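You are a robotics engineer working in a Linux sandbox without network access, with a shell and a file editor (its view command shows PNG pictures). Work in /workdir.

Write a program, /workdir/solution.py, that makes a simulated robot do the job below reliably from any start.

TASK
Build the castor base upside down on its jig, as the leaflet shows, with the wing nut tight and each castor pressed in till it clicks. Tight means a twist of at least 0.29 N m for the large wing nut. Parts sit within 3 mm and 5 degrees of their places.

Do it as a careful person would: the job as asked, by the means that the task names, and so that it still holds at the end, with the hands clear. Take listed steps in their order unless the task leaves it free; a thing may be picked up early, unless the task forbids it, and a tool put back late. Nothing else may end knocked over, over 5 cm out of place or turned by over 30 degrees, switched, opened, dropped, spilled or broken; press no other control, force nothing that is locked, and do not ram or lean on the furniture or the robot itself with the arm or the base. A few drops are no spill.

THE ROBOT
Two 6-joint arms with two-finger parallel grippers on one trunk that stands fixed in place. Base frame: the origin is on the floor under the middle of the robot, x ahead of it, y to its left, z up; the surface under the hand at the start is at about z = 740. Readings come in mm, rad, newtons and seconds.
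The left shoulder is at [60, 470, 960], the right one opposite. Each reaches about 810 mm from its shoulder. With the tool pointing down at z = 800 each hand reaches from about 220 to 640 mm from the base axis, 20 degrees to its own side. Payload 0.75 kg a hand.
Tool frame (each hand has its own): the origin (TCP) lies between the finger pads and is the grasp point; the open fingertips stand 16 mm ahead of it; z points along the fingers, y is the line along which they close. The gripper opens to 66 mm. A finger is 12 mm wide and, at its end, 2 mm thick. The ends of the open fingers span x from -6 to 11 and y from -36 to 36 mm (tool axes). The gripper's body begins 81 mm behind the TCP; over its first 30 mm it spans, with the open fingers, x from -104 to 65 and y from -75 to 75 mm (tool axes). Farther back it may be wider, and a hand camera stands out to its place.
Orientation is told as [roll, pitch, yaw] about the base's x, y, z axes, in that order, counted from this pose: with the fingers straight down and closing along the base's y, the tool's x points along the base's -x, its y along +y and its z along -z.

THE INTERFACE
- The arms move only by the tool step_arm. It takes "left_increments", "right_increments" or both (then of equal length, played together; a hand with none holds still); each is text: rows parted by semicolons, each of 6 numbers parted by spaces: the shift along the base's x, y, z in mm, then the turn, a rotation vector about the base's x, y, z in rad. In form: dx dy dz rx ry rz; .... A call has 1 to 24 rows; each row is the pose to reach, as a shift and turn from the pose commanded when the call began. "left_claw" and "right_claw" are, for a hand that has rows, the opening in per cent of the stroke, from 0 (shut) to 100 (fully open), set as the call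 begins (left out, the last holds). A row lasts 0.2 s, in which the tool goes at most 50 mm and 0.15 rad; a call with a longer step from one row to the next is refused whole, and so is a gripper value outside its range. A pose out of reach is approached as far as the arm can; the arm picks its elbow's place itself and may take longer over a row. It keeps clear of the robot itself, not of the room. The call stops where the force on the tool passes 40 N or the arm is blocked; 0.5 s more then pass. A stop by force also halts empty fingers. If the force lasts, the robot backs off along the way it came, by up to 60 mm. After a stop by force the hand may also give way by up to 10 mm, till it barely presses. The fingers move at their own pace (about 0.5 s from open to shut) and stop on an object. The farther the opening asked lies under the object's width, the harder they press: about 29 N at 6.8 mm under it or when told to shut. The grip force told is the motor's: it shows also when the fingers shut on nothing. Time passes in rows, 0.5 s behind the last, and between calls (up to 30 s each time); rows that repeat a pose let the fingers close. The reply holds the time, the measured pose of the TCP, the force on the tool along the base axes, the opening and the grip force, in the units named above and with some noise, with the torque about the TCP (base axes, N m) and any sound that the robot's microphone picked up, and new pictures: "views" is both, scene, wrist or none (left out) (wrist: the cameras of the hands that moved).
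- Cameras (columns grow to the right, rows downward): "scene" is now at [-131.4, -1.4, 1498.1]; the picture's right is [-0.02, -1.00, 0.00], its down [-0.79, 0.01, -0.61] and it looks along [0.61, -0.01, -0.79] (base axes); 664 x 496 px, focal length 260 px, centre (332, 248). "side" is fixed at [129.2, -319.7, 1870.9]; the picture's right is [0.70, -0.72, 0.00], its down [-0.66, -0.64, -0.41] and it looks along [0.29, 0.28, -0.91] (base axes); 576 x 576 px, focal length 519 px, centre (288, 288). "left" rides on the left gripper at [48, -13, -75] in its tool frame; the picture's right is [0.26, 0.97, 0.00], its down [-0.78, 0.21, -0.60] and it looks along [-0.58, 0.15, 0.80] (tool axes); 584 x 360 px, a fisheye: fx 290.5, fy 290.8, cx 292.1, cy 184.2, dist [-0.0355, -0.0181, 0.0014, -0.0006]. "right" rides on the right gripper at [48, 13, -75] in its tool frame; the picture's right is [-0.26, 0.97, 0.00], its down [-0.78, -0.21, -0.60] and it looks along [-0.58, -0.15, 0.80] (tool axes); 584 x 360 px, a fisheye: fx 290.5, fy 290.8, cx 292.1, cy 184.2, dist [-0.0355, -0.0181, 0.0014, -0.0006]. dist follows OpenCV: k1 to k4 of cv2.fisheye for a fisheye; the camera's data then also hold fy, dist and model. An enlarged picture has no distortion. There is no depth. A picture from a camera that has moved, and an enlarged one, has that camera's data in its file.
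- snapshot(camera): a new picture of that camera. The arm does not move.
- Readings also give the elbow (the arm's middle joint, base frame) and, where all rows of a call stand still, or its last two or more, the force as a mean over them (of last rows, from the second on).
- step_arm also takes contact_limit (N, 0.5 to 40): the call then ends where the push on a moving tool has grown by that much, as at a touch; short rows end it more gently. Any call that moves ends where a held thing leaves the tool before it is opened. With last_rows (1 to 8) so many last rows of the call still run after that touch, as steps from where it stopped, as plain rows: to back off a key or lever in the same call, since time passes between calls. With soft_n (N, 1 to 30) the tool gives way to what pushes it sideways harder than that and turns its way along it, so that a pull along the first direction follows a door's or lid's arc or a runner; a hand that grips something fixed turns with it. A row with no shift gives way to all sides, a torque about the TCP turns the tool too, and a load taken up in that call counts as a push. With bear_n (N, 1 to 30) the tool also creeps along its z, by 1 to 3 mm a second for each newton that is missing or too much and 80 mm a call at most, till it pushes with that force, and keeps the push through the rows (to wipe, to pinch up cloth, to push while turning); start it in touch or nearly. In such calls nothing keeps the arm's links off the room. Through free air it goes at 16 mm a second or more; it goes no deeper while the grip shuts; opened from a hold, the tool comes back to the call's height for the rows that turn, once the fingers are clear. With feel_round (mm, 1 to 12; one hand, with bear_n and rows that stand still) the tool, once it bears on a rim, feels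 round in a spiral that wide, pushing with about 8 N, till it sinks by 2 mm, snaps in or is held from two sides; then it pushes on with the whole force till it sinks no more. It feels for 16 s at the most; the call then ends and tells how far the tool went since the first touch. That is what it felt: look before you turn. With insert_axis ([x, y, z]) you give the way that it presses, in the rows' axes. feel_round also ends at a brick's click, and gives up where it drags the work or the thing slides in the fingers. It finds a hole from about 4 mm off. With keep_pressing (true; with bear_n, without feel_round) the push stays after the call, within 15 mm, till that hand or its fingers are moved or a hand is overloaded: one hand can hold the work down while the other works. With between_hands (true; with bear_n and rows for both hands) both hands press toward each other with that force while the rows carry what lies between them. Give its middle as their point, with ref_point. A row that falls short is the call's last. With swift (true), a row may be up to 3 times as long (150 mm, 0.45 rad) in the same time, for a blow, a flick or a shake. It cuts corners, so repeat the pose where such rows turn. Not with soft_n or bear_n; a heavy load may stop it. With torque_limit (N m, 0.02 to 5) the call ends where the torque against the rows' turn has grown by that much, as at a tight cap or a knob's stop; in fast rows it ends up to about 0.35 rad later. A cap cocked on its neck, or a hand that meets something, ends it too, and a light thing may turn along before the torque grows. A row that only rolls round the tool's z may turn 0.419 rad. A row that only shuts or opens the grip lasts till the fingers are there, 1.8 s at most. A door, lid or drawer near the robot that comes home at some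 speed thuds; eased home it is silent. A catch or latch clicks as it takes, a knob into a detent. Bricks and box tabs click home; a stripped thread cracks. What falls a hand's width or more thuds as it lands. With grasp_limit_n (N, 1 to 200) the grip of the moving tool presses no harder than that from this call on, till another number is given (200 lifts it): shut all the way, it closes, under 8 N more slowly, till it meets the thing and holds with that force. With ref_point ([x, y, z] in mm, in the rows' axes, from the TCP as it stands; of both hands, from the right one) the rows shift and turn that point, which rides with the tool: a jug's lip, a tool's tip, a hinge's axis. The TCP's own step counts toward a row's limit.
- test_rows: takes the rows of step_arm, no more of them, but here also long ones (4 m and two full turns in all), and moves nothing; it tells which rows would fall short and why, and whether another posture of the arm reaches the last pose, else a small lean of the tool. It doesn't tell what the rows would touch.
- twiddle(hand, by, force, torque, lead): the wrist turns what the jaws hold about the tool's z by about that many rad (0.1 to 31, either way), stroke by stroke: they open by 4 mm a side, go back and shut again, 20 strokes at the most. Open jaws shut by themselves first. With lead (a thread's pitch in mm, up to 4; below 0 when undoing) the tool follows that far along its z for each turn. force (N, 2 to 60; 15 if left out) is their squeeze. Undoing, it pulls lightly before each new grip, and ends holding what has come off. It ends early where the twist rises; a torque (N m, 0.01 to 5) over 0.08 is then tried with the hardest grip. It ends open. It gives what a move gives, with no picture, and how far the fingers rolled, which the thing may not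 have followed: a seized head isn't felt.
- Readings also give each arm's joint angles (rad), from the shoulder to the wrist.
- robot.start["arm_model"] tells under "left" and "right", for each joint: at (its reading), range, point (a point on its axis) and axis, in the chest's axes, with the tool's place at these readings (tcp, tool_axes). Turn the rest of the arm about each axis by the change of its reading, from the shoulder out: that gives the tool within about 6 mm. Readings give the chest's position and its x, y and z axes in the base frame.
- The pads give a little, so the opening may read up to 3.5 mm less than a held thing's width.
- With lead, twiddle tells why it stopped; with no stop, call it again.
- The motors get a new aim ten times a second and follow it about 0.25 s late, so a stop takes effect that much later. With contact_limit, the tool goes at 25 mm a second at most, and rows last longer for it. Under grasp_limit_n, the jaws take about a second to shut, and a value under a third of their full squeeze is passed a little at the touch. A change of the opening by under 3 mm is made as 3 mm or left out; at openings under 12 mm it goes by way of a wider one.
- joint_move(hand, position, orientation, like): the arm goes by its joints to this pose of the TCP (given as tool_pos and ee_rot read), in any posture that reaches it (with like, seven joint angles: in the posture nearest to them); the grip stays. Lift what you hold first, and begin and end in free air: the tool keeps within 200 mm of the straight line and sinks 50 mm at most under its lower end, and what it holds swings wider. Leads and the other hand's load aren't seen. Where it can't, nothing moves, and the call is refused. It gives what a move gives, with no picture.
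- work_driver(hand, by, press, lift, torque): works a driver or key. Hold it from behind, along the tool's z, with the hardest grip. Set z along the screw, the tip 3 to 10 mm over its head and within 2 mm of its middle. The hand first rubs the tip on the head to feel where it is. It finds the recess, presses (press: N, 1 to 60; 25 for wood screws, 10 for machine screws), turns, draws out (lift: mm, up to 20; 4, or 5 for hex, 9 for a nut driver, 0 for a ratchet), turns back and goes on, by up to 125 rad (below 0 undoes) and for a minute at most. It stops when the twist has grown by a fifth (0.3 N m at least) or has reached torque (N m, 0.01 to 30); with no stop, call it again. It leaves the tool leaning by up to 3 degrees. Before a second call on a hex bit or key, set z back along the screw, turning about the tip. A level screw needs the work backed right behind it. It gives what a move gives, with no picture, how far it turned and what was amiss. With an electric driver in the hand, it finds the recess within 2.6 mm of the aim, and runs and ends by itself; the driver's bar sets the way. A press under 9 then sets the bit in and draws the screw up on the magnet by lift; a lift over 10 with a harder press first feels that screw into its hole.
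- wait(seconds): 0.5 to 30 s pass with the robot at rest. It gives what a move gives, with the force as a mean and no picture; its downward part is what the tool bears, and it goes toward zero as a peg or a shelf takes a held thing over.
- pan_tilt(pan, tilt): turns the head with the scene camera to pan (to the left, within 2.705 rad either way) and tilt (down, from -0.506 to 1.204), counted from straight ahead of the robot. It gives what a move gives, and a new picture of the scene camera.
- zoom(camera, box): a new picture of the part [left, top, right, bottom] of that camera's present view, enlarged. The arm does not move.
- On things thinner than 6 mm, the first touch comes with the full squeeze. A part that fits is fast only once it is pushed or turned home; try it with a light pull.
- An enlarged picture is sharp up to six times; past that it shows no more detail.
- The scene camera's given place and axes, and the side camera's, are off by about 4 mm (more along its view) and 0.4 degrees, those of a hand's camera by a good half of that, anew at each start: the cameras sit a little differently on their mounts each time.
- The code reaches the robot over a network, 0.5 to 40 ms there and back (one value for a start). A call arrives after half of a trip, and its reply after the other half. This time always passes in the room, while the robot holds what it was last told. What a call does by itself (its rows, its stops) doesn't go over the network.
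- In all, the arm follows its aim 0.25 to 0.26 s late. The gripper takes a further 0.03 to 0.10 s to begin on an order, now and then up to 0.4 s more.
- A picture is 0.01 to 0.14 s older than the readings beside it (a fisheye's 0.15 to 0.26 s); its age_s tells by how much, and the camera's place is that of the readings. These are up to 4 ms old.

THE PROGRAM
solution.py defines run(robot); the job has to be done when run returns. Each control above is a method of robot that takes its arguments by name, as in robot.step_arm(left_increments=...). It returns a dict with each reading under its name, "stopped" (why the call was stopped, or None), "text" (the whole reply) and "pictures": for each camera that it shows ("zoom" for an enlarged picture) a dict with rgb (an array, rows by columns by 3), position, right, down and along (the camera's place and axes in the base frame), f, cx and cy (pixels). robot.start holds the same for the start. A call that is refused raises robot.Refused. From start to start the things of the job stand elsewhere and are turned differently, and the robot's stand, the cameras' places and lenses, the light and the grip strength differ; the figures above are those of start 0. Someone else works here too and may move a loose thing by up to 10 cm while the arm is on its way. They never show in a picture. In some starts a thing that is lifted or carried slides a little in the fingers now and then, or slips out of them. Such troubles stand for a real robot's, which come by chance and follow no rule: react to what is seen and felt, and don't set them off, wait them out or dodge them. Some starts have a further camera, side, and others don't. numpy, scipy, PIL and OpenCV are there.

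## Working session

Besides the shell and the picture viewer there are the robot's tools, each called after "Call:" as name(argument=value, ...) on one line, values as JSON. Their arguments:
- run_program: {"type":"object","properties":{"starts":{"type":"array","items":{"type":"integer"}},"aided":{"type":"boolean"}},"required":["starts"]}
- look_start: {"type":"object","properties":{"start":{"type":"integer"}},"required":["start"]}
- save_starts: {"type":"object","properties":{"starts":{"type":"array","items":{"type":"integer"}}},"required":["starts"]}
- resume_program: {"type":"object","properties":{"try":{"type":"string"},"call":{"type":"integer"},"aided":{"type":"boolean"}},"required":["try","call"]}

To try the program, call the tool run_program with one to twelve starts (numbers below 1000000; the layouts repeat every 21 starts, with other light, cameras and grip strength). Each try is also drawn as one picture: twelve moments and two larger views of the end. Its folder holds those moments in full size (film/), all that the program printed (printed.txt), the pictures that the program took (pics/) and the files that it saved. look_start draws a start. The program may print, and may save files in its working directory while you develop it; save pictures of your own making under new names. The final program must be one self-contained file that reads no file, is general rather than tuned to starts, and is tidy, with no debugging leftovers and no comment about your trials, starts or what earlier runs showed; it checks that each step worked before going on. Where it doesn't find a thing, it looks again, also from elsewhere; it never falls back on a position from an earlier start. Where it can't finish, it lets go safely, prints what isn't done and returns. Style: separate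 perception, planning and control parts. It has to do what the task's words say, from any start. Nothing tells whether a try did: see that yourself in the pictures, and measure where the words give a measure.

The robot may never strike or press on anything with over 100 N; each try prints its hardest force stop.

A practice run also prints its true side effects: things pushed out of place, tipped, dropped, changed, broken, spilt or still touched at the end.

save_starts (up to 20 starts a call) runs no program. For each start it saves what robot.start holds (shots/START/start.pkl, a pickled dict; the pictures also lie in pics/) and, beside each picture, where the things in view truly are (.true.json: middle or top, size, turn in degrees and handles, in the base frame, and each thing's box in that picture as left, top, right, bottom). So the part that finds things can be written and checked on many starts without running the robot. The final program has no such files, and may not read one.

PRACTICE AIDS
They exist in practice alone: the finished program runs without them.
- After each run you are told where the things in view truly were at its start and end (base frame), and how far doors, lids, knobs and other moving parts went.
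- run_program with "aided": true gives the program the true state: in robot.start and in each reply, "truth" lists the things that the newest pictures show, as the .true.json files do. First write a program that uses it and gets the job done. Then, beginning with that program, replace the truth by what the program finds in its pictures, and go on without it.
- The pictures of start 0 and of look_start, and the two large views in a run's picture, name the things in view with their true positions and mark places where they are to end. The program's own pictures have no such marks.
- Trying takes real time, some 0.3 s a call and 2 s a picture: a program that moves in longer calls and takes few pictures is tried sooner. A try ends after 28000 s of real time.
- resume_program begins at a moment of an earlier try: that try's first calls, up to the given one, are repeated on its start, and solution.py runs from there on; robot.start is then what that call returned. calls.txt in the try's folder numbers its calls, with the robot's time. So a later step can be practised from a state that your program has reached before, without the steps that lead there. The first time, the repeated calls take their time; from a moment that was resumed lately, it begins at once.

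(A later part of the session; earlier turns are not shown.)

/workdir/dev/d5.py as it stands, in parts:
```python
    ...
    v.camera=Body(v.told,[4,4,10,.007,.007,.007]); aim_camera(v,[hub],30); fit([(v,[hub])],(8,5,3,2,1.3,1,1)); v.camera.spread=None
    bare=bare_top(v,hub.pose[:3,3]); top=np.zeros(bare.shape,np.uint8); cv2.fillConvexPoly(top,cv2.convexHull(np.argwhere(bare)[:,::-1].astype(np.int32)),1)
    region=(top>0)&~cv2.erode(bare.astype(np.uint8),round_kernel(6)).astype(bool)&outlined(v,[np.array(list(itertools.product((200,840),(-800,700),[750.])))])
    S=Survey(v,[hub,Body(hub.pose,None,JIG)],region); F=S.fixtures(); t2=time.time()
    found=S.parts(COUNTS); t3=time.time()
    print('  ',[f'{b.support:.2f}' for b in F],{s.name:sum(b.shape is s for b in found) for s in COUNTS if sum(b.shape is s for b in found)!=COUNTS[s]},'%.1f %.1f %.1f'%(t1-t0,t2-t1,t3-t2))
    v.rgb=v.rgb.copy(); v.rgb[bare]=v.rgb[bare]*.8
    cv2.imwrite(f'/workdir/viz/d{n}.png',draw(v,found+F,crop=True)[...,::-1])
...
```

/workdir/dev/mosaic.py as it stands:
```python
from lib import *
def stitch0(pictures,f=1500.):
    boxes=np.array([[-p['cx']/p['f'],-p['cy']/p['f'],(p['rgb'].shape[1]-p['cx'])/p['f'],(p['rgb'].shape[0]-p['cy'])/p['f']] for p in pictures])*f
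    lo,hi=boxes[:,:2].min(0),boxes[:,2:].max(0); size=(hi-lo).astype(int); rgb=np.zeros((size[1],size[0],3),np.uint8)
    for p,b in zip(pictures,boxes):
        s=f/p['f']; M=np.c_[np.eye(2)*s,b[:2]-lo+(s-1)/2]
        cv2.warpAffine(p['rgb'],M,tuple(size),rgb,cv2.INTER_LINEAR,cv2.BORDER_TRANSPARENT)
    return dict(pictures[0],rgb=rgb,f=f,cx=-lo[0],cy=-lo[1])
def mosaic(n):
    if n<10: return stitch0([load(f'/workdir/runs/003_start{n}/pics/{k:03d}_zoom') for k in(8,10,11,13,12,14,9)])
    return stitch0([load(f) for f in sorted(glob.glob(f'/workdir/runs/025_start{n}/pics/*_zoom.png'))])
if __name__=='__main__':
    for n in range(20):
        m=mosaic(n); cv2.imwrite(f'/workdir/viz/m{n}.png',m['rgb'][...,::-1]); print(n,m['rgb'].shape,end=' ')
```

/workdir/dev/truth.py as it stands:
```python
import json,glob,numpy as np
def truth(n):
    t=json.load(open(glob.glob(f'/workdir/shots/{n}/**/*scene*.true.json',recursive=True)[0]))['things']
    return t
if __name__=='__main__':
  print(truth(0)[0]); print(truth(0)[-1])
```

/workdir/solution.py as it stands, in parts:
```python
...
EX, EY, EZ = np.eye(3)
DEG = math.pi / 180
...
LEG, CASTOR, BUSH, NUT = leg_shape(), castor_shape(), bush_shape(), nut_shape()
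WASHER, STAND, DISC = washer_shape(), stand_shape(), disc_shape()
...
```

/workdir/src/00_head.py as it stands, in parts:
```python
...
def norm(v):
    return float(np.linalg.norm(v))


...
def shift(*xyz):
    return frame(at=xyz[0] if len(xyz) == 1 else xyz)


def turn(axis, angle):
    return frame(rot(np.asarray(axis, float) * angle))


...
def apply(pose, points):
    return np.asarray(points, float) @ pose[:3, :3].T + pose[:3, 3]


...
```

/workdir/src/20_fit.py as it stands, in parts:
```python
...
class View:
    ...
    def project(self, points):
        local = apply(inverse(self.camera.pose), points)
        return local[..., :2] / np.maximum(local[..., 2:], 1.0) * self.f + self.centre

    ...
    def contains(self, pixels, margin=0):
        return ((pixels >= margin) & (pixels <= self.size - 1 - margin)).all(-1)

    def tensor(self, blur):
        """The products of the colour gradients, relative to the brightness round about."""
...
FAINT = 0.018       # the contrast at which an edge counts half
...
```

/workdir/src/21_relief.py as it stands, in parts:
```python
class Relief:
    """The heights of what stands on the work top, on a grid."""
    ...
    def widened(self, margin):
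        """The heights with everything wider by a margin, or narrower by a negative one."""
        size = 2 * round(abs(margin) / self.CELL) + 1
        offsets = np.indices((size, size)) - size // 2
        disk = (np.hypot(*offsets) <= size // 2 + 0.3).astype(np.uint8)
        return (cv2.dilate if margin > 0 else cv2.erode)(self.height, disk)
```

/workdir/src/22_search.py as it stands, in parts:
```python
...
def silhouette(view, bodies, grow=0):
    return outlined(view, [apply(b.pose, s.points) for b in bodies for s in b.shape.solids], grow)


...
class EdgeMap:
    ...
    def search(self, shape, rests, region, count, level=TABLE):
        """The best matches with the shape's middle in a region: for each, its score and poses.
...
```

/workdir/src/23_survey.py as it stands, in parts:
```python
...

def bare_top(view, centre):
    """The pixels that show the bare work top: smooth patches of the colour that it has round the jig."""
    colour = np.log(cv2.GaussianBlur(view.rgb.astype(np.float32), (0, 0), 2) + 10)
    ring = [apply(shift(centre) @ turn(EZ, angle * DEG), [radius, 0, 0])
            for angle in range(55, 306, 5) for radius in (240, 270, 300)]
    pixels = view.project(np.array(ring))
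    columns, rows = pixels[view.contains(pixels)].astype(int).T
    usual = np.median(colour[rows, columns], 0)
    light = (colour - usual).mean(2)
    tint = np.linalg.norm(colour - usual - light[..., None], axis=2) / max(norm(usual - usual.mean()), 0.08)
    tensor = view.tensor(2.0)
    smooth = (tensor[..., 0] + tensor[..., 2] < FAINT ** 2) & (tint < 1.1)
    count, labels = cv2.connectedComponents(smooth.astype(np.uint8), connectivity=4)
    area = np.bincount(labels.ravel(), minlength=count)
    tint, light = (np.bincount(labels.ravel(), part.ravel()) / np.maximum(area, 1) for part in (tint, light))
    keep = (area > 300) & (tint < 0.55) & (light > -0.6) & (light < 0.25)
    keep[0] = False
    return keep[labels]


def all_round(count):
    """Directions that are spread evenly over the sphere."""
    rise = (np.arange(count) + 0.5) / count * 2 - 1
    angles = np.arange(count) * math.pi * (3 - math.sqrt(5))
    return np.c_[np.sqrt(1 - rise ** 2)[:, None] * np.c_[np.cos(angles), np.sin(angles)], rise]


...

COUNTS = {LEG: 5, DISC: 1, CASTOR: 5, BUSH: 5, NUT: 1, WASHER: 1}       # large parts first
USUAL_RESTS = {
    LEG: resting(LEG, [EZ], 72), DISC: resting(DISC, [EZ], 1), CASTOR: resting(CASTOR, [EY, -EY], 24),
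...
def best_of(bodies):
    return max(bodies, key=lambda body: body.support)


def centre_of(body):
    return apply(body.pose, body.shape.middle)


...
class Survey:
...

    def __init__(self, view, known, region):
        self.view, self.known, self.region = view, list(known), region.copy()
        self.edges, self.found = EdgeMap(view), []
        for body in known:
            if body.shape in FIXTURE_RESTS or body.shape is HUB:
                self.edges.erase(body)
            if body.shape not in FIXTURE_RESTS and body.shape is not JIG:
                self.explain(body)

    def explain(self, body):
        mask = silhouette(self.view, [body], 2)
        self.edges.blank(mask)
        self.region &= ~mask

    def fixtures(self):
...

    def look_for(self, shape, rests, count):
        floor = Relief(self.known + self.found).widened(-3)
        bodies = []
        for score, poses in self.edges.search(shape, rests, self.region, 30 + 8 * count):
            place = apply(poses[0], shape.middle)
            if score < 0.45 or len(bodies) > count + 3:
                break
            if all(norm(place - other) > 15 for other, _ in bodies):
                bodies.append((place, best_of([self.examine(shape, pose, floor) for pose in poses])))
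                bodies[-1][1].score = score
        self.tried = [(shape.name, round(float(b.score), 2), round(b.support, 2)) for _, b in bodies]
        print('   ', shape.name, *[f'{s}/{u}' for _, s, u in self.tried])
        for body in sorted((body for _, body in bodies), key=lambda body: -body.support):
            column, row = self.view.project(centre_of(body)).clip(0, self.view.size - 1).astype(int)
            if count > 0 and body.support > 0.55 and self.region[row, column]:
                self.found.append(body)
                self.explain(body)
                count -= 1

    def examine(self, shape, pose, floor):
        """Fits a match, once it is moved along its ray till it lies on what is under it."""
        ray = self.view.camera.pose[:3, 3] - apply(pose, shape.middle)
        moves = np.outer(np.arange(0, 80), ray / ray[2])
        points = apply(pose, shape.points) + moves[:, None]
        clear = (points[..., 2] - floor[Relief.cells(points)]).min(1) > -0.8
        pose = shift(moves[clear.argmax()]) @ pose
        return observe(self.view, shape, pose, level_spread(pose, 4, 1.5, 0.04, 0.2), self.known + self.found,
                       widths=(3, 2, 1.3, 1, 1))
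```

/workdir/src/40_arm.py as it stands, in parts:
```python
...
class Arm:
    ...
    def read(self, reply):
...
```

```bash
cd /workdir; python3 - <<'EOF'
s=open('src/23_survey.py').read()
a=s.index('    def look_for('); b=s.index('    def examine(')
s=s[:a]+'''    def look_for(self, shape, rests, count):
        floor = Relief(self.known + self.found).widened(-3)
        matches = [match for match in self.edges.search(shape, rests, self.region, 30 + 8 * count)
                   if match[0] > 0.48]
        bodies = []
        while matches and len(bodies) < count + 2:
            score, poses = matches[0]
            same = [norm(apply(other[0], shape.middle) - apply(poses[0], shape.middle)) < min(30, shape.radius)
                    for _, other in matches]
            rivals = [pose for (other, poses), near in zip(matches, same) if near and other > score - 0.05
                      for pose in poses]
            matches = [match for match, near in zip(matches, same) if not near]
            bodies.append(best_of(self.examine(shape, pose, floor) for pose in rivals[:6]))
            bodies[-1].score = score
        T=lambda b:np.log(np.median(self.view.rgb[silhouette(self.view,[b])],0)+10)-self.usual
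        print('   ', shape.name, *[f'{b.score:.2f}/{b.support:.2f}/{T(b).mean():.1f},{T(b)[0]-T(b)[2]:.1f}' for b in bodies])
        for body in sorted(bodies, key=lambda body: -body.support):
            column, row = self.view.project(centre_of(body)).clip(0, self.view.size - 1).astype(int)
            if count > 0 and body.support > 0.55 and self.region[row, column]:
                self.found.append(body)
                self.explain(body)
                count -= 1

'''+s[b:]
s=s.replace("COUNTS = {LEG: 5, DISC: 1, CASTOR: 5, BUSH: 5, NUT: 1, WASHER: 1}","COUNTS = {LEG: 5, DISC: 1, CASTOR: 5, WASHER: 1, BUSH: 5, NUT: 1}")
open('src/23_survey.py','w').write(s)
s=open('dev/d5.py').read().replace("F=S.fixtures()","S.usual=np.log(np.median(v.rgb[bare],0)+10); F=S.fixtures()")
open('dev/d5.py','w').write(s)
EOF
cd dev; export OMP_NUM_THREADS=1; python3 d5.py 0 1 2 3 4 5 6 7 8 9 >/tmp/o1 & python3 d5.py 10 11 12 13 14 15 16 17 18 19 > /tmp/o2; wait; cat /tmp/o1 /tmp/o2 | grep -v -e ' leg ' -e 'disc 0.[89]' -e 'hub' | cut -c1-150
```

```text
    castor 0.81/0.66/-0.6,0.2 0.80/0.69/-0.7,0.1 0.75/0.69/-0.6,0.1 0.75/0.65/-0.7,0.1 0.68/0.60/-0.7,0.1 0.55/0.43/-0.5,-0.3
    washer 0.78/0.54/-0.9,-0.0 0.76/0.79/0.1,0.3 0.69/0.53/-0.2,0.8
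    bush 0.84/0.74/0.2,0.3 0.81/0.71/0.4,0.3 0.78/0.71/0.3,0.3 0.74/0.67/0.2,0.4 0.73/0.65/0.2,0.3 0.70/0.52/-0.3,0.7 0.69/0.59/0.3,0.3
    wing nut 0.76/0.70/-0.3,-0.0 0.71/0.49/-0.3,0.6 0.61/0.43/-0.5,-0.3
   ['0.82', '0.82', '0.76'] {} 1.4 3.2 3.9
    castor 0.79/0.71/-0.7,0.2 0.78/0.70/-0.7,0.2 0.77/0.71/-0.7,0.2 0.76/0.67/-0.7,0.2 0.66/0.66/-0.6,0.2 0.51/0.39/-0.5,-0.2 0.48/0.32/0.1,0.4
    washer 0.75/0.54/-0.9,0.1 0.70/0.54/-0.2,0.8 0.69/0.78/0.2,0.2
    bush 0.86/0.71/0.5,0.3 0.82/0.73/0.1,0.3 0.79/0.74/0.2,0.4 0.73/0.55/-0.3,0.7 0.70/0.64/0.2,0.3 0.66/0.46/-0.4,-0.4 0.66/0.73/0.2,0.3
    wing nut 0.77/0.69/-0.3,-0.0 0.66/0.48/-0.3,0.6 0.58/0.40/-0.5,-0.3
   ['0.74', '0.82', '0.76'] {} 1.2 3.1 3.1
    clamp disc 0.79/0.69/-0.3,1.1 0.52/0.37/-0.6,-0.2
    castor 0.76/0.65/-0.7,0.2 0.73/0.68/-0.8,0.2 0.73/0.66/-0.7,0.2 0.72/0.70/-0.6,0.1 0.63/0.67/-0.6,0.1 0.54/0.40/-0.5,-0.3 0.50/0.34/0.4,0.3
    washer 0.78/0.78/0.1,0.3 0.76/0.55/-0.9,0.1 0.67/0.52/-0.2,0.9
    bush 0.86/0.69/0.4,0.4 0.81/0.67/0.3,0.3 0.81/0.68/0.1,0.3 0.80/0.70/0.1,0.2 0.77/0.70/0.2,0.4 0.71/0.59/0.4,0.3 0.70/0.56/-0.3,0.8
    wing nut 0.76/0.66/-0.1,0.1 0.66/0.48/-0.3,0.6 0.62/0.41/-0.6,-0.4
   ['0.83', '0.82', '0.75'] {} 1.2 2.9 3.0
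    castor 0.84/0.73/-0.7,0.2 0.78/0.68/-0.7,0.2 0.75/0.67/-0.7,0.2 0.75/0.69/-0.7,0.2 0.74/0.64/-0.6,0.2 0.52/0.34/0.2,0.3
    washer 0.77/0.79/0.2,0.2 0.71/0.49/-0.4,0.8 0.59/0.41/-0.3,0.3
    bush 0.82/0.69/0.4,0.3 0.79/0.68/0.3,0.3 0.79/0.66/0.2,0.2 0.73/0.71/0.1,0.3 0.72/0.62/-0.0,0.2 0.71/0.53/-0.5,0.6 0.70/0.59/0.4,0.3
    wing nut 0.78/0.71/-0.2,0.0 0.70/0.51/-0.5,0.6 0.57/0.40/-0.3,0.8
   ['0.78', '0.80', '0.63'] {} 1.0 2.7 2.8
    castor 0.80/0.70/-0.7,0.2 0.77/0.67/-0.6,0.2 0.76/0.71/-0.8,0.2 0.75/0.65/-0.6,0.2 0.70/0.66/-0.8,0.2
    washer 0.74/0.78/0.1,0.3 0.56/0.53/0.5,0.3 0.55/0.44/0.0,0.3
    bush 0.84/0.69/0.4,0.3 0.80/0.71/0.2,0.4 0.80/0.68/0.3,0.3 0.80/0.66/0.4,0.3 0.77/0.68/0.1,0.3 0.70/0.60/0.4,0.3 0.64/0.56/0.3,0.3
    wing nut 0.76/0.67/-0.3,-0.0 0.51/0.35/0.1,0.4
   ['0.76', '0.74', '0.71'] {} 1.1 2.9 2.7
    castor 0.79/0.67/-0.7,0.2 0.75/0.64/-0.6,0.2 0.73/0.67/-0.8,0.2 0.73/0.63/-0.7,0.2 0.70/0.66/-0.7,0.2
    washer 0.75/0.79/0.1,0.3 0.55/0.56/0.5,0.3 0.53/0.55/0.4,0.3
    bush 0.87/0.70/0.4,0.3 0.85/0.70/0.4,0.3 0.81/0.68/0.3,0.3 0.81/0.69/0.3,0.3 0.80/0.70/0.1,0.3 0.68/0.56/0.3,0.3 0.64/0.54/0.3,0.3
    wing nut 0.82/0.71/-0.2,0.2 0.48/0.34/0.1,0.4
   ['0.80', '0.79', '0.74'] {} 1.1 2.6 2.5
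    castor 0.84/0.70/-0.8,0.2 0.79/0.68/-0.7,0.2 0.78/0.68/-0.7,0.1 0.76/0.64/-0.7,0.2 0.75/0.66/-0.8,0.1 0.53/0.41/-0.6,-0.2 0.50/0.33/0.3,0.3
    washer 0.75/0.78/0.1,0.3 0.66/0.55/-0.3,0.8 0.58/0.43/0.4,0.3
    bush 0.86/0.74/0.2,0.3 0.86/0.76/0.2,0.3 0.85/0.72/0.2,0.4 0.84/0.72/0.1,0.3 0.82/0.69/0.3,0.3 0.75/0.56/-0.3,0.7 0.69/0.60/0.3,0.3
    wing nut 0.81/0.69/-0.2,0.1 0.71/0.49/-0.4,0.6 0.58/0.40/-0.2,0.7
   ['0.83', '0.83', '0.77'] {} 1.0 2.4 2.4
    castor 0.80/0.67/-0.6,0.1 0.75/0.68/-0.7,0.2 0.75/0.66/-0.7,0.2 0.68/0.67/-0.7,0.1 0.67/0.64/-0.7,0.2 0.52/0.39/-0.6,-0.3
    washer 0.76/0.55/-0.9,0.0 0.70/0.77/0.1,0.2 0.70/0.52/-0.2,0.8
    bush 0.82/0.68/0.4,0.3 0.79/0.66/0.2,0.3 0.77/0.63/0.2,0.2 0.76/0.65/0.2,0.2 0.71/0.52/-0.3,0.7 0.67/0.68/0.1,0.3 0.66/0.45/-0.5,-0.4
    wing nut 0.77/0.68/-0.2,0.0 0.65/0.49/-0.3,0.6 0.60/0.39/-0.5,-0.4
   ['0.83', '0.72', '0.75'] {} 1.0 2.3 2.5
    castor 0.86/0.71/-0.6,0.2 0.78/0.70/-0.6,0.2 0.76/0.66/-0.7,0.2 0.74/0.67/-0.7,0.2 0.73/0.66/-0.7,0.2 0.55/0.42/-0.5,-0.4
    washer 0.77/0.79/0.3,0.2 0.76/0.56/-0.8,0.1 0.68/0.52/-0.2,0.8
    bush 0.85/0.71/0.3,0.4 0.81/0.69/0.3,0.3 0.81/0.71/0.2,0.3 0.78/0.67/0.2,0.3 0.77/0.67/0.1,0.3 0.70/0.52/-0.3,0.7 0.63/0.47/-1.0,0.2
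    wing nut 0.74/0.64/-0.2,-0.0 0.70/0.49/-0.4,0.6 0.58/0.41/-0.5,-0.4
   ['0.79', '0.73', '0.77'] {} 1.0 2.3 2.4
    clamp disc 0.79/0.81/-0.1,1.1
    castor 0.81/0.68/-0.7,0.2 0.79/0.72/-0.5,0.2 0.79/0.68/-0.6,0.2 0.77/0.68/-0.7,0.2 0.74/0.64/-0.7,0.1 0.54/0.42/-0.4,-0.3 0.49/0.34/0.4,0.3
    washer 0.76/0.80/0.2,0.3 0.72/0.54/-0.5,0.1 0.64/0.50/-0.2,0.8
    bush 0.86/0.73/0.2,0.3 0.84/0.68/0.5,0.3 0.83/0.74/0.2,0.3 0.82/0.69/0.4,0.3 0.79/0.67/0.3,0.3 0.69/0.51/-0.2,0.6 0.66/0.55/0.4,0.3
    wing nut 0.68/0.63/0.1,0.3 0.65/0.48/-0.3,0.6 0.62/0.43/-0.4,-0.4
   ['0.78', '0.72', '0.74'] {} 0.9 2.5 2.5
    castor 0.80/0.73/-0.7,0.2 0.74/0.64/-0.8,0.2 0.72/0.64/-0.7,0.2 0.71/0.66/-0.7,0.2 0.69/0.68/-0.7,0.2 0.48/0.34/0.0,0.5
    washer 0.71/0.52/-0.8,0.1 0.67/0.56/-0.2,0.9 0.66/0.76/0.1,0.3
    bush 0.82/0.70/0.4,0.3 0.81/0.72/0.0,0.3 0.79/0.68/0.1,0.3 0.75/0.72/0.2,0.3 0.72/0.53/-0.3,0.8 0.65/0.45/-0.5,-0.4 0.64/0.69/-0.1,0.3
    wing nut 0.78/0.67/-0.3,0.1 0.68/0.48/-0.3,0.7 0.59/0.40/-0.5,-0.4
   ['0.76', '0.78', '0.75'] {} 0.9 2.5 3.5
    clamp disc 0.75/0.65/-0.3,1.1
    castor 0.83/0.70/-0.7,0.2 0.81/0.72/-0.8,0.2 0.75/0.70/-0.7,0.1 0.69/0.75/-0.8,0.2 0.53/0.38/-0.6,-0.3 0.49/0.33/0.1,0.4
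    washer 0.79/0.55/-1.3,0.0 0.68/0.52/-0.2,1.0 0.68/0.78/0.1,0.3
    bush 0.83/0.69/0.2,0.4 0.83/0.70/0.5,0.3 0.82/0.70/0.1,0.3 0.76/0.53/-0.3,0.8 0.70/0.65/0.1,0.5 0.66/0.45/-0.5,-0.4 0.66/0.60/0.3,0.4
    wing nut 0.69/0.69/-0.1,0.3 0.68/0.50/-0.3,0.7 0.56/0.40/-0.1,0.8
    castor 0.64/0.69/-0.7,0.2 0.63/0.50/-0.5,-0.4 0.61/0.44/0.2,0.3
    bush 0.79/0.57/-0.7,-0.1 0.78/0.52/-0.3,0.7 0.77/0.64/0.4,0.3
   ['0.83', '0.74', '0.76'] {} 0.8 2.4 10.2
    castor 0.76/0.67/-0.6,0.1 0.75/0.69/-0.7,0.1 0.70/0.68/-0.8,0.2 0.70/0.68/-0.7,0.2 0.52/0.42/-0.6,-0.4 0.49/0.34/0.0,0.5
    washer 0.68/0.77/0.0,0.2 0.65/0.53/-0.3,0.8 0.64/0.50/-1.0,-0.0
    bush 0.84/0.69/0.3,0.3 0.80/0.69/0.3,0.4 0.80/0.68/0.1,0.2 0.79/0.69/0.2,0.4 0.77/0.66/0.2,0.3 0.74/0.51/-0.3,0.8 0.69/0.58/0.3,0.4
    wing nut 0.75/0.71/-0.3,0.0 0.66/0.48/-0.4,0.6 0.60/0.39/-0.6,-0.3
    castor 0.59/0.36/0.3,0.3 0.54/0.41/-0.8,-0.1 0.53/0.42/0.3,0.3
   ['0.77', '0.81', '0.75'] {'castor': 4} 0.7 2.6 9.9
    castor 0.85/0.72/-0.6,0.2 0.80/0.66/-0.6,0.2 0.79/0.71/-0.7,0.1 0.74/0.66/-0.8,0.2 0.70/0.60/-0.6,0.1 0.48/0.33/0.3,0.3
    washer 0.74/0.79/0.1,0.2 0.62/0.59/0.4,0.2 0.59/0.41/0.1,0.3
    bush 0.85/0.73/0.1,0.2 0.81/0.71/0.1,0.2 0.81/0.72/0.2,0.2 0.80/0.68/0.4,0.2 0.77/0.69/0.3,0.3 0.69/0.53/-0.3,0.7 0.62/0.58/0.3,0.2
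    wing nut 0.74/0.69/-0.2,0.0 0.52/0.39/-0.3,0.6 0.51/0.37/0.1,0.4
   ['0.83', '0.82', '0.73'] {} 0.7 2.0 2.6
    castor 0.77/0.67/-0.7,0.1 0.76/0.67/-0.8,0.2 0.72/0.63/-0.7,0.2 0.71/0.69/-0.6,0.1 0.55/0.41/-0.6,-0.4 0.49/0.34/0.0,0.4
    washer 0.76/0.54/-0.9,0.0 0.68/0.76/0.0,0.3 0.63/0.51/-0.2,0.9
    bush 0.82/0.71/0.0,0.2 0.79/0.68/0.2,0.3 0.78/0.68/0.2,0.2 0.77/0.67/0.3,0.2 0.77/0.65/0.4,0.3 0.73/0.51/-0.3,0.8 0.67/0.58/0.2,0.2
    wing nut 0.70/0.69/-0.2,0.0 0.63/0.48/-0.3,0.6 0.59/0.38/-0.6,-0.4
    castor 0.63/0.52/-0.6,0.1 0.57/0.44/-0.5,-0.5 0.53/0.47/0.3,0.3
   ['0.83', '0.79', '0.75'] {'castor': 4} 0.7 2.0 7.6
    clamp disc 0.73/0.74/-0.2,1.1
    castor 0.75/0.69/-0.6,0.1 0.75/0.66/-0.7,0.1 0.71/0.68/-0.6,0.2 0.71/0.65/-0.7,0.2 0.67/0.72/-0.7,0.2 0.55/0.42/-0.6,-0.3 0.50/0.33/0.4,0.3
    washer 0.74/0.50/-1.2,0.0 0.71/0.77/0.0,0.3 0.69/0.54/-0.2,0.9
    bush 0.85/0.74/0.2,0.3 0.83/0.69/0.4,0.3 0.81/0.69/0.4,0.4 0.81/0.72/0.3,0.4 0.78/0.71/0.1,0.3 0.74/0.60/0.4,0.4 0.73/0.56/-0.2,0.8
    wing nut 0.82/0.73/-0.3,0.0 0.68/0.48/-0.3,0.7 0.59/0.42/-0.6,-0.3
   ['0.82', '0.83', '0.76'] {} 0.6 2.1 2.5
    castor 0.80/0.71/-0.7,0.2 0.79/0.67/-0.8,0.2 0.75/0.66/-0.7,0.2 0.74/0.66/-0.7,0.2 0.55/0.40/-0.6,-0.3
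    washer 0.77/0.78/0.1,0.3 0.72/0.53/-1.0,0.1 0.72/0.57/-0.2,0.9
    bush 0.86/0.73/0.2,0.4 0.85/0.71/0.4,0.3 0.83/0.69/0.5,0.3 0.81/0.71/0.1,0.2 0.80/0.68/0.1,0.3 0.73/0.65/0.4,0.3 0.72/0.53/-0.3,0.8
    wing nut 0.71/0.48/-0.4,0.6 0.60/0.71/-0.0,0.6 0.58/0.42/-0.6,-0.3
    castor 0.61/0.46/0.2,0.3 0.61/0.47/0.2,0.3 0.57/0.41/0.3,0.3
   ['0.83', '0.70', '0.76'] {'castor': 4} 0.7 2.2 7.6
    castor 0.79/0.70/-0.7,0.1 0.74/0.70/-0.7,0.2 0.74/0.70/-0.7,0.2 0.70/0.70/-0.5,0.2 0.69/0.65/-0.7,0.1 0.54/0.43/-0.5,-0.4
    washer 0.79/0.55/-1.1,-0.0 0.71/0.53/-0.2,0.9 0.68/0.77/0.1,0.2
    bush 0.84/0.71/0.1,0.3 0.79/0.75/0.2,0.4 0.77/0.66/0.2,0.2 0.76/0.70/0.2,0.3 0.74/0.71/0.2,0.2 0.73/0.55/-0.2,0.8 0.65/0.45/-0.5,-0.4
    wing nut 0.70/0.49/-0.3,0.7 0.61/0.64/-0.1,0.4 0.59/0.40/-0.5,-0.4
   ['0.80', '0.81', '0.76'] {} 0.6 2.0 2.4
    castor 0.76/0.66/-0.7,0.2 0.75/0.64/-0.6,0.1 0.71/0.64/-0.6,0.2 0.71/0.64/-0.8,0.2 0.69/0.65/-0.7,0.2
    washer 0.75/0.76/0.1,0.3 0.63/0.54/-0.2,0.8 0.56/0.42/0.1,0.3
    bush 0.84/0.72/0.0,0.3 0.83/0.72/0.1,0.3 0.82/0.72/0.2,0.3 0.78/0.71/0.2,0.3 0.77/0.67/-0.0,0.3 0.72/0.50/-0.3,0.8 0.62/0.61/0.3,0.3
    wing nut 0.74/0.66/-0.2,-0.0 0.61/0.48/-0.3,0.6 0.51/0.36/0.1,0.4
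   ['0.80', '0.81', '0.73'] {} 0.6 1.9 2.5
    castor 0.81/0.72/-0.6,0.2 0.79/0.69/-0.7,0.2 0.78/0.68/-0.7,0.2 0.74/0.68/-0.7,0.2 0.54/0.43/-0.5,-0.2 0.49/0.32/0.4,0.3
    washer 0.78/0.57/-1.2,0.1 0.76/0.80/0.2,0.3 0.68/0.57/-0.2,1.0
    bush 0.83/0.67/0.5,0.3 0.82/0.69/0.4,0.3 0.81/0.71/0.2,0.4 0.76/0.65/0.1,0.2 0.76/0.69/0.3,0.3 0.71/0.55/-0.3,0.8 0.66/0.43/-0.4,-0.4
    wing nut 0.75/0.63/-0.2,0.0 0.67/0.49/-0.4,0.7 0.61/0.41/-0.5,-0.2
    castor 0.61/0.45/0.3,0.3 0.59/0.44/0.3,0.3 0.57/0.42/0.2,0.3
   ['0.81', '0.73', '0.76'] {'castor': 4} 0.7 2.5 8.5
```

```bash
cd /workdir; python3 - <<'EOF'
s=open('src/23_survey.py').read()
a=s.index('def bare_top('); b=s.index('def all_round(')
s=s[:a]+'''class Colours:
    """A view's colours, as they differ from that of the bare work top round the jig."""

    def __init__(self, view, centre):
        colour = np.log(cv2.GaussianBlur(view.rgb.astype(np.float32), (0, 0), 2) + 10)
        ring = [apply(shift(centre) @ turn(EZ, angle * DEG), [radius, 0, 0])
                for angle in range(55, 306, 5) for radius in (240, 270, 300)]
        pixels = view.project(np.array(ring))
        columns, rows = pixels[view.contains(pixels)].astype(int).T
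        usual = np.median(colour[rows, columns], 0)
        colour -= usual
        self.light, self.warmth = colour.mean(2), colour[..., 0] - colour[..., 2]
        tint = np.linalg.norm(colour - self.light[..., None], axis=2) / max(norm(usual - usual.mean()), 0.08)
        self.bare = self.bare_patches(view.tensor(2.0), tint)

    def bare_patches(self, tensor, tint):
        """The smooth patches that have the work top's colour."""
        smooth = (tensor[..., 0] + tensor[..., 2] < FAINT ** 2) & (tint < 1.1)
        labels = cv2.connectedComponents(smooth.astype(np.uint8), connectivity=4)[1]
        area = np.bincount(labels.ravel())
        tint, light = (np.bincount(labels.ravel(), part.ravel()) / np.maximum(area, 1)
                       for part in (tint, self.light))
        keep = (area > 300) & (tint < 0.55) & (light > -0.6) & (light < 0.25)
        keep[0] = False
        return keep[labels]

    def like(self, shape):
        """The pixels that have a colour which a part may have."""
        darkest, lightest, coldest, warmest = TONES[shape]
        return ((self.light > darkest) & (self.light < lightest) & ~self.bare
                & (self.warmth > coldest) & (self.warmth < warmest))


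'''+s[b:]
s=s.replace('''USUAL_RESTS = {''','''TONES = {LEG: (-3, 3, -0.3, 0.5), DISC: (-1, 1, 0.65, 3), CASTOR: (-3, -0.25, -0.1, 0.5),
         WASHER: (-0.3, 1, 0, 0.6), BUSH: (-0.25, 3, 0.05, 0.6), NUT: (-1, 1, -0.3, 0.6)}
USUAL_RESTS = {''',1)
s=s.replace("def __init__(self, view, known, region):\n        self.view, self.known, self.region = view, list(known), region.copy()","def __init__(self, view, known, region, colours):\n        self.view, self.known, self.region, self.colours = view, list(known), region.copy(), colours")
a=s.index('    def look_for('); b=s.index('    def examine(')
s=s[:a]+'''    def look_for(self, shape, rests, count):
        floor = Relief(self.known + self.found).widened(-3)
        like = self.colours.like(shape)
        size = round(shape.radius * 0.7 * self.view.f / norm(self.view.camera.pose[:3, 3] - self.known[0].pose[:3, 3]))
        region = self.region & (cv2.blur((like & self.region).astype(np.float32), (size, size)) > 0.25)
        matches = [match for match in self.edges.search(shape, rests, region, 30 + 8 * count) if match[0] > 0.45]
        bodies = []
        while matches and len(bodies) < count + 3:
            score, poses = matches[0]
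            same = [norm(apply(other[0], shape.middle) - apply(poses[0], shape.middle)) < min(30, shape.radius)
                    for _, other in matches]
            rivals = [pose for (other, poses), near in zip(matches, same) if near and other > score - 0.05
                      for pose in poses]
            matches = [match for match, near in zip(matches, same) if not near]
            bodies.append(best_of(self.examine(shape, pose, floor) for pose in rivals[:6]))
            bodies[-1].score = score
        print('   ', shape.name, int(region.sum()/1000), *[f'{b.score:.2f}/{b.support:.2f}/{like[silhouette(self.view,[b])].mean():.1f}' for b in bodies])
        self.rejected = bodies
        for body in sorted(bodies, key=lambda body: -body.support):
            column, row = self.view.project(centre_of(body)).clip(0, self.view.size - 1).astype(int)
            if (count > 0 and body.support > 0.55 and self.region[row, column]
                    and like[silhouette(self.view, [body])].mean() > 0.3):
                self.found.append(body)
                self.explain(body)
                count -= 1

'''+s[b:]
open('src/23_survey.py','w').write(s)
s=open('dev/d5.py').read().replace("S.usual=np.log(np.median(v.rgb[bare],0)+10); ","").replace("bare=bare_top(v,hub.pose[:3,3]);","col=Colours(v,hub.pose[:3,3]); bare=col.bare;").replace("JIG)],region)","JIG)],region,col)")
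s=s.replace("v.rgb=v.rgb.copy()","found=found+([] if len(found)==18 else S.rejected[:1]); v.rgb=v.rgb.copy()")
open('dev/d5.py','w').write(s)
EOF
cd dev; export OMP_NUM_THREADS=1; python3 d5.py 11 12 14 >/tmp/o1 & python3 d5.py 16 19 0 > /tmp/o2; wait; cat /tmp/o1 /tmp/o2 | cut -c1-150; cd ../viz; python3 - <<'EOF'
import cv2,numpy as np
ims=[cv2.imread(f'd{n}.png') for n in (11,12,14,16,19,0)]
ims=[cv2.resize(i[:,int(i.shape[1]*.48):],(760,600),interpolation=cv2.INTER_AREA) for i in ims]
cv2.imwrite('a.png',np.vstack([np.hstack(ims[:2]),np.hstack(ims[2:4]),np.hstack(ims[4:])]))
EOF
```

```text
11 hub [-2.4  5.7] 0.4
    leg 326 0.93/0.77/0.7 0.92/0.80/0.8 0.88/0.77/0.8 0.86/0.74/0.7 0.81/0.81/0.9 0.52/0.39/0.9 0.47/0.38/0.7 0.46/0.37/0.7
    clamp disc 365 0.74/0.65/0.8
    castor 54 0.81/0.71/0.7 0.78/0.72/0.7 0.75/0.70/0.8 0.72/0.75/0.7 0.52/0.38/0.4 0.47/0.47/0.8 0.47/0.38/0.5
    washer 142 0.68/0.54/0.3 0.67/0.78/0.9 0.58/0.46/1.0 0.58/0.43/0.9
    bush 92 0.83/0.69/0.9 0.82/0.69/0.9 0.81/0.71/1.0 0.76/0.53/0.3 0.70/0.66/0.8 0.65/0.60/0.7 0.64/0.35/1.0 0.63/0.45/0.6
    wing nut 262 0.69/0.69/0.9 0.67/0.50/0.7 0.57/0.40/0.7 0.56/0.41/0.5
    castor 27 0.65/0.65/0.7 0.60/0.47/0.5 0.59/0.55/0.7 0.55/0.42/0.2
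    bush 79 0.79/0.62/1.0 0.77/0.53/0.2 0.71/0.60/1.0 0.70/0.48/0.9
   ['0.83', '0.74', '0.76'] {} 1.0 2.7 5.4
12 hub [-3.8 -4.3] 0.0
    leg 574 0.90/0.77/0.9 0.90/0.77/0.8 0.87/0.78/0.8 0.87/0.76/0.8 0.83/0.72/0.8 0.51/0.39/0.9 0.46/0.36/0.9 0.45/0.40/0.7
    clamp disc 368 0.89/0.80/0.9
    castor 95 0.76/0.67/0.8 0.75/0.69/0.8 0.72/0.68/0.7 0.71/0.68/0.8 0.55/0.59/0.7 0.51/0.40/0.4 0.48/0.54/0.8
    washer 286 0.68/0.77/0.9 0.66/0.53/0.3 0.59/0.42/1.0 0.56/0.44/0.4
    bush 228 0.84/0.69/0.8 0.82/0.68/0.9 0.80/0.68/0.8 0.77/0.69/1.0 0.77/0.66/0.9 0.74/0.50/0.3 0.69/0.52/0.3 0.68/0.58/0.7
    wing nut 473 0.76/0.71/1.0 0.66/0.48/0.7 0.57/0.39/0.4 0.53/0.39/0.7
    castor 59 0.61/0.48/0.4 0.56/0.54/0.6 0.54/0.40/0.3 0.50/0.35/0.2
   ['0.77', '0.81', '0.75'] {'castor': 4} 0.8 2.7 3.6
14 hub [ 3.6 -4.1] -0.0
    leg 386 0.91/0.78/0.9 0.88/0.77/0.8 0.87/0.80/0.8 0.84/0.72/0.8 0.81/0.77/0.9 0.52/0.41/0.9 0.48/0.36/0.9 0.48/0.41/0.8
    clamp disc 361 0.90/0.79/0.9
    castor 69 0.79/0.66/0.8 0.78/0.68/0.8 0.75/0.63/0.8 0.72/0.69/0.7 0.52/0.40/0.4
    washer 151 0.68/0.76/0.9 0.63/0.52/0.3 0.58/0.42/1.0 0.54/0.45/1.0
    bush 114 0.82/0.71/0.9 0.80/0.68/0.8 0.78/0.68/0.9 0.78/0.68/1.0 0.77/0.65/1.0 0.73/0.51/0.3 0.65/0.58/0.7 0.65/0.56/0.7
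    wing nut 305 0.71/0.69/0.9 0.64/0.48/0.7 0.59/0.38/0.4 0.52/0.38/0.7
    castor 35 0.64/0.52/0.6 0.59/0.43/0.4 0.53/0.44/0.6 0.49/0.37/0.2
   ['0.83', '0.79', '0.75'] {'castor': 4} 0.6 2.1 3.0
16 hub [2.1 1.4] -0.2
    leg 449 0.92/0.80/0.8 0.89/0.77/0.8 0.87/0.78/0.8 0.86/0.73/0.7 0.84/0.71/0.8 0.49/0.37/0.8 0.47/0.37/0.7 0.46/0.37/0.8
    clamp disc 378 0.83/0.72/0.8
    castor 149 0.79/0.67/0.8 0.78/0.71/0.8 0.75/0.66/0.8 0.74/0.66/0.8 0.52/0.39/0.4 0.46/0.28/0.3
    washer 157 0.76/0.78/0.9 0.73/0.57/0.1 0.58/0.44/0.9 0.57/0.42/0.7
    bush 104 0.85/0.71/0.9 0.85/0.73/0.9 0.83/0.69/0.9 0.80/0.71/0.8 0.80/0.68/0.9 0.73/0.65/0.7 0.71/0.53/0.1 0.69/0.54/0.2
    wing nut 319 0.70/0.48/0.7 0.60/0.71/0.7 0.57/0.38/0.7 0.52/0.36/1.0
    castor 109 0.55/0.38/0.2 0.55/0.41/0.5 0.51/0.33/0.2 0.47/0.50/0.7
   ['0.83', '0.70', '0.76'] {'castor': 4} 0.9 2.7 5.5
19 hub [2.5 2.6] -0.0
    leg 434 0.91/0.78/0.7 0.88/0.79/0.9 0.88/0.79/0.8 0.88/0.79/0.8 0.87/0.76/0.7 0.48/0.36/0.8
    clamp disc 365 0.94/0.83/0.9
    castor 92 0.84/0.72/0.7 0.82/0.69/0.7 0.79/0.68/0.7 0.73/0.68/0.7 0.54/0.41/0.4
    washer 157 0.77/0.80/1.0 0.68/0.57/0.3 0.56/0.42/1.0 0.55/0.45/0.5
    bush 108 0.83/0.69/0.8 0.81/0.68/0.9 0.81/0.71/0.8 0.76/0.65/0.8 0.75/0.70/0.7 0.71/0.49/0.3 0.69/0.56/0.3 0.65/0.68/0.9
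    wing nut 309 0.75/0.63/1.0 0.68/0.49/0.7 0.61/0.42/0.5 0.55/0.39/1.0
    castor 53 0.54/0.51/0.4 0.53/0.40/0.1 0.52/0.38/0.3 0.49/0.40/0.3
   ['0.81', '0.73', '0.76'] {'castor': 4} 0.8 2.3 3.1
0 hub [-3.2  7.5] 0.2
    leg 480 0.90/0.78/0.8 0.90/0.79/0.9 0.89/0.76/0.8 0.87/0.77/0.9 0.86/0.73/0.7 0.49/0.39/0.8 0.46/0.36/0.8
    clamp disc 362 0.92/0.82/0.9
    castor 85 0.80/0.66/0.7 0.80/0.69/0.7 0.76/0.69/0.7 0.75/0.63/0.8 0.69/0.65/0.7 0.55/0.42/0.3
    washer 220 0.77/0.79/1.0 0.69/0.52/0.3 0.55/0.40/1.0 0.53/0.42/0.9
    bush 188 0.84/0.74/0.9 0.82/0.71/0.9 0.75/0.71/0.9 0.74/0.67/0.8 0.73/0.65/0.9 0.70/0.52/0.2 0.68/0.60/0.7 0.62/0.43/1.0
    wing nut 409 0.77/0.70/1.0 0.69/0.51/0.7 0.61/0.41/0.4 0.55/0.39/0.7
   ['0.82', '0.82', '0.76'] {} 1.1 2.7 2.3
```

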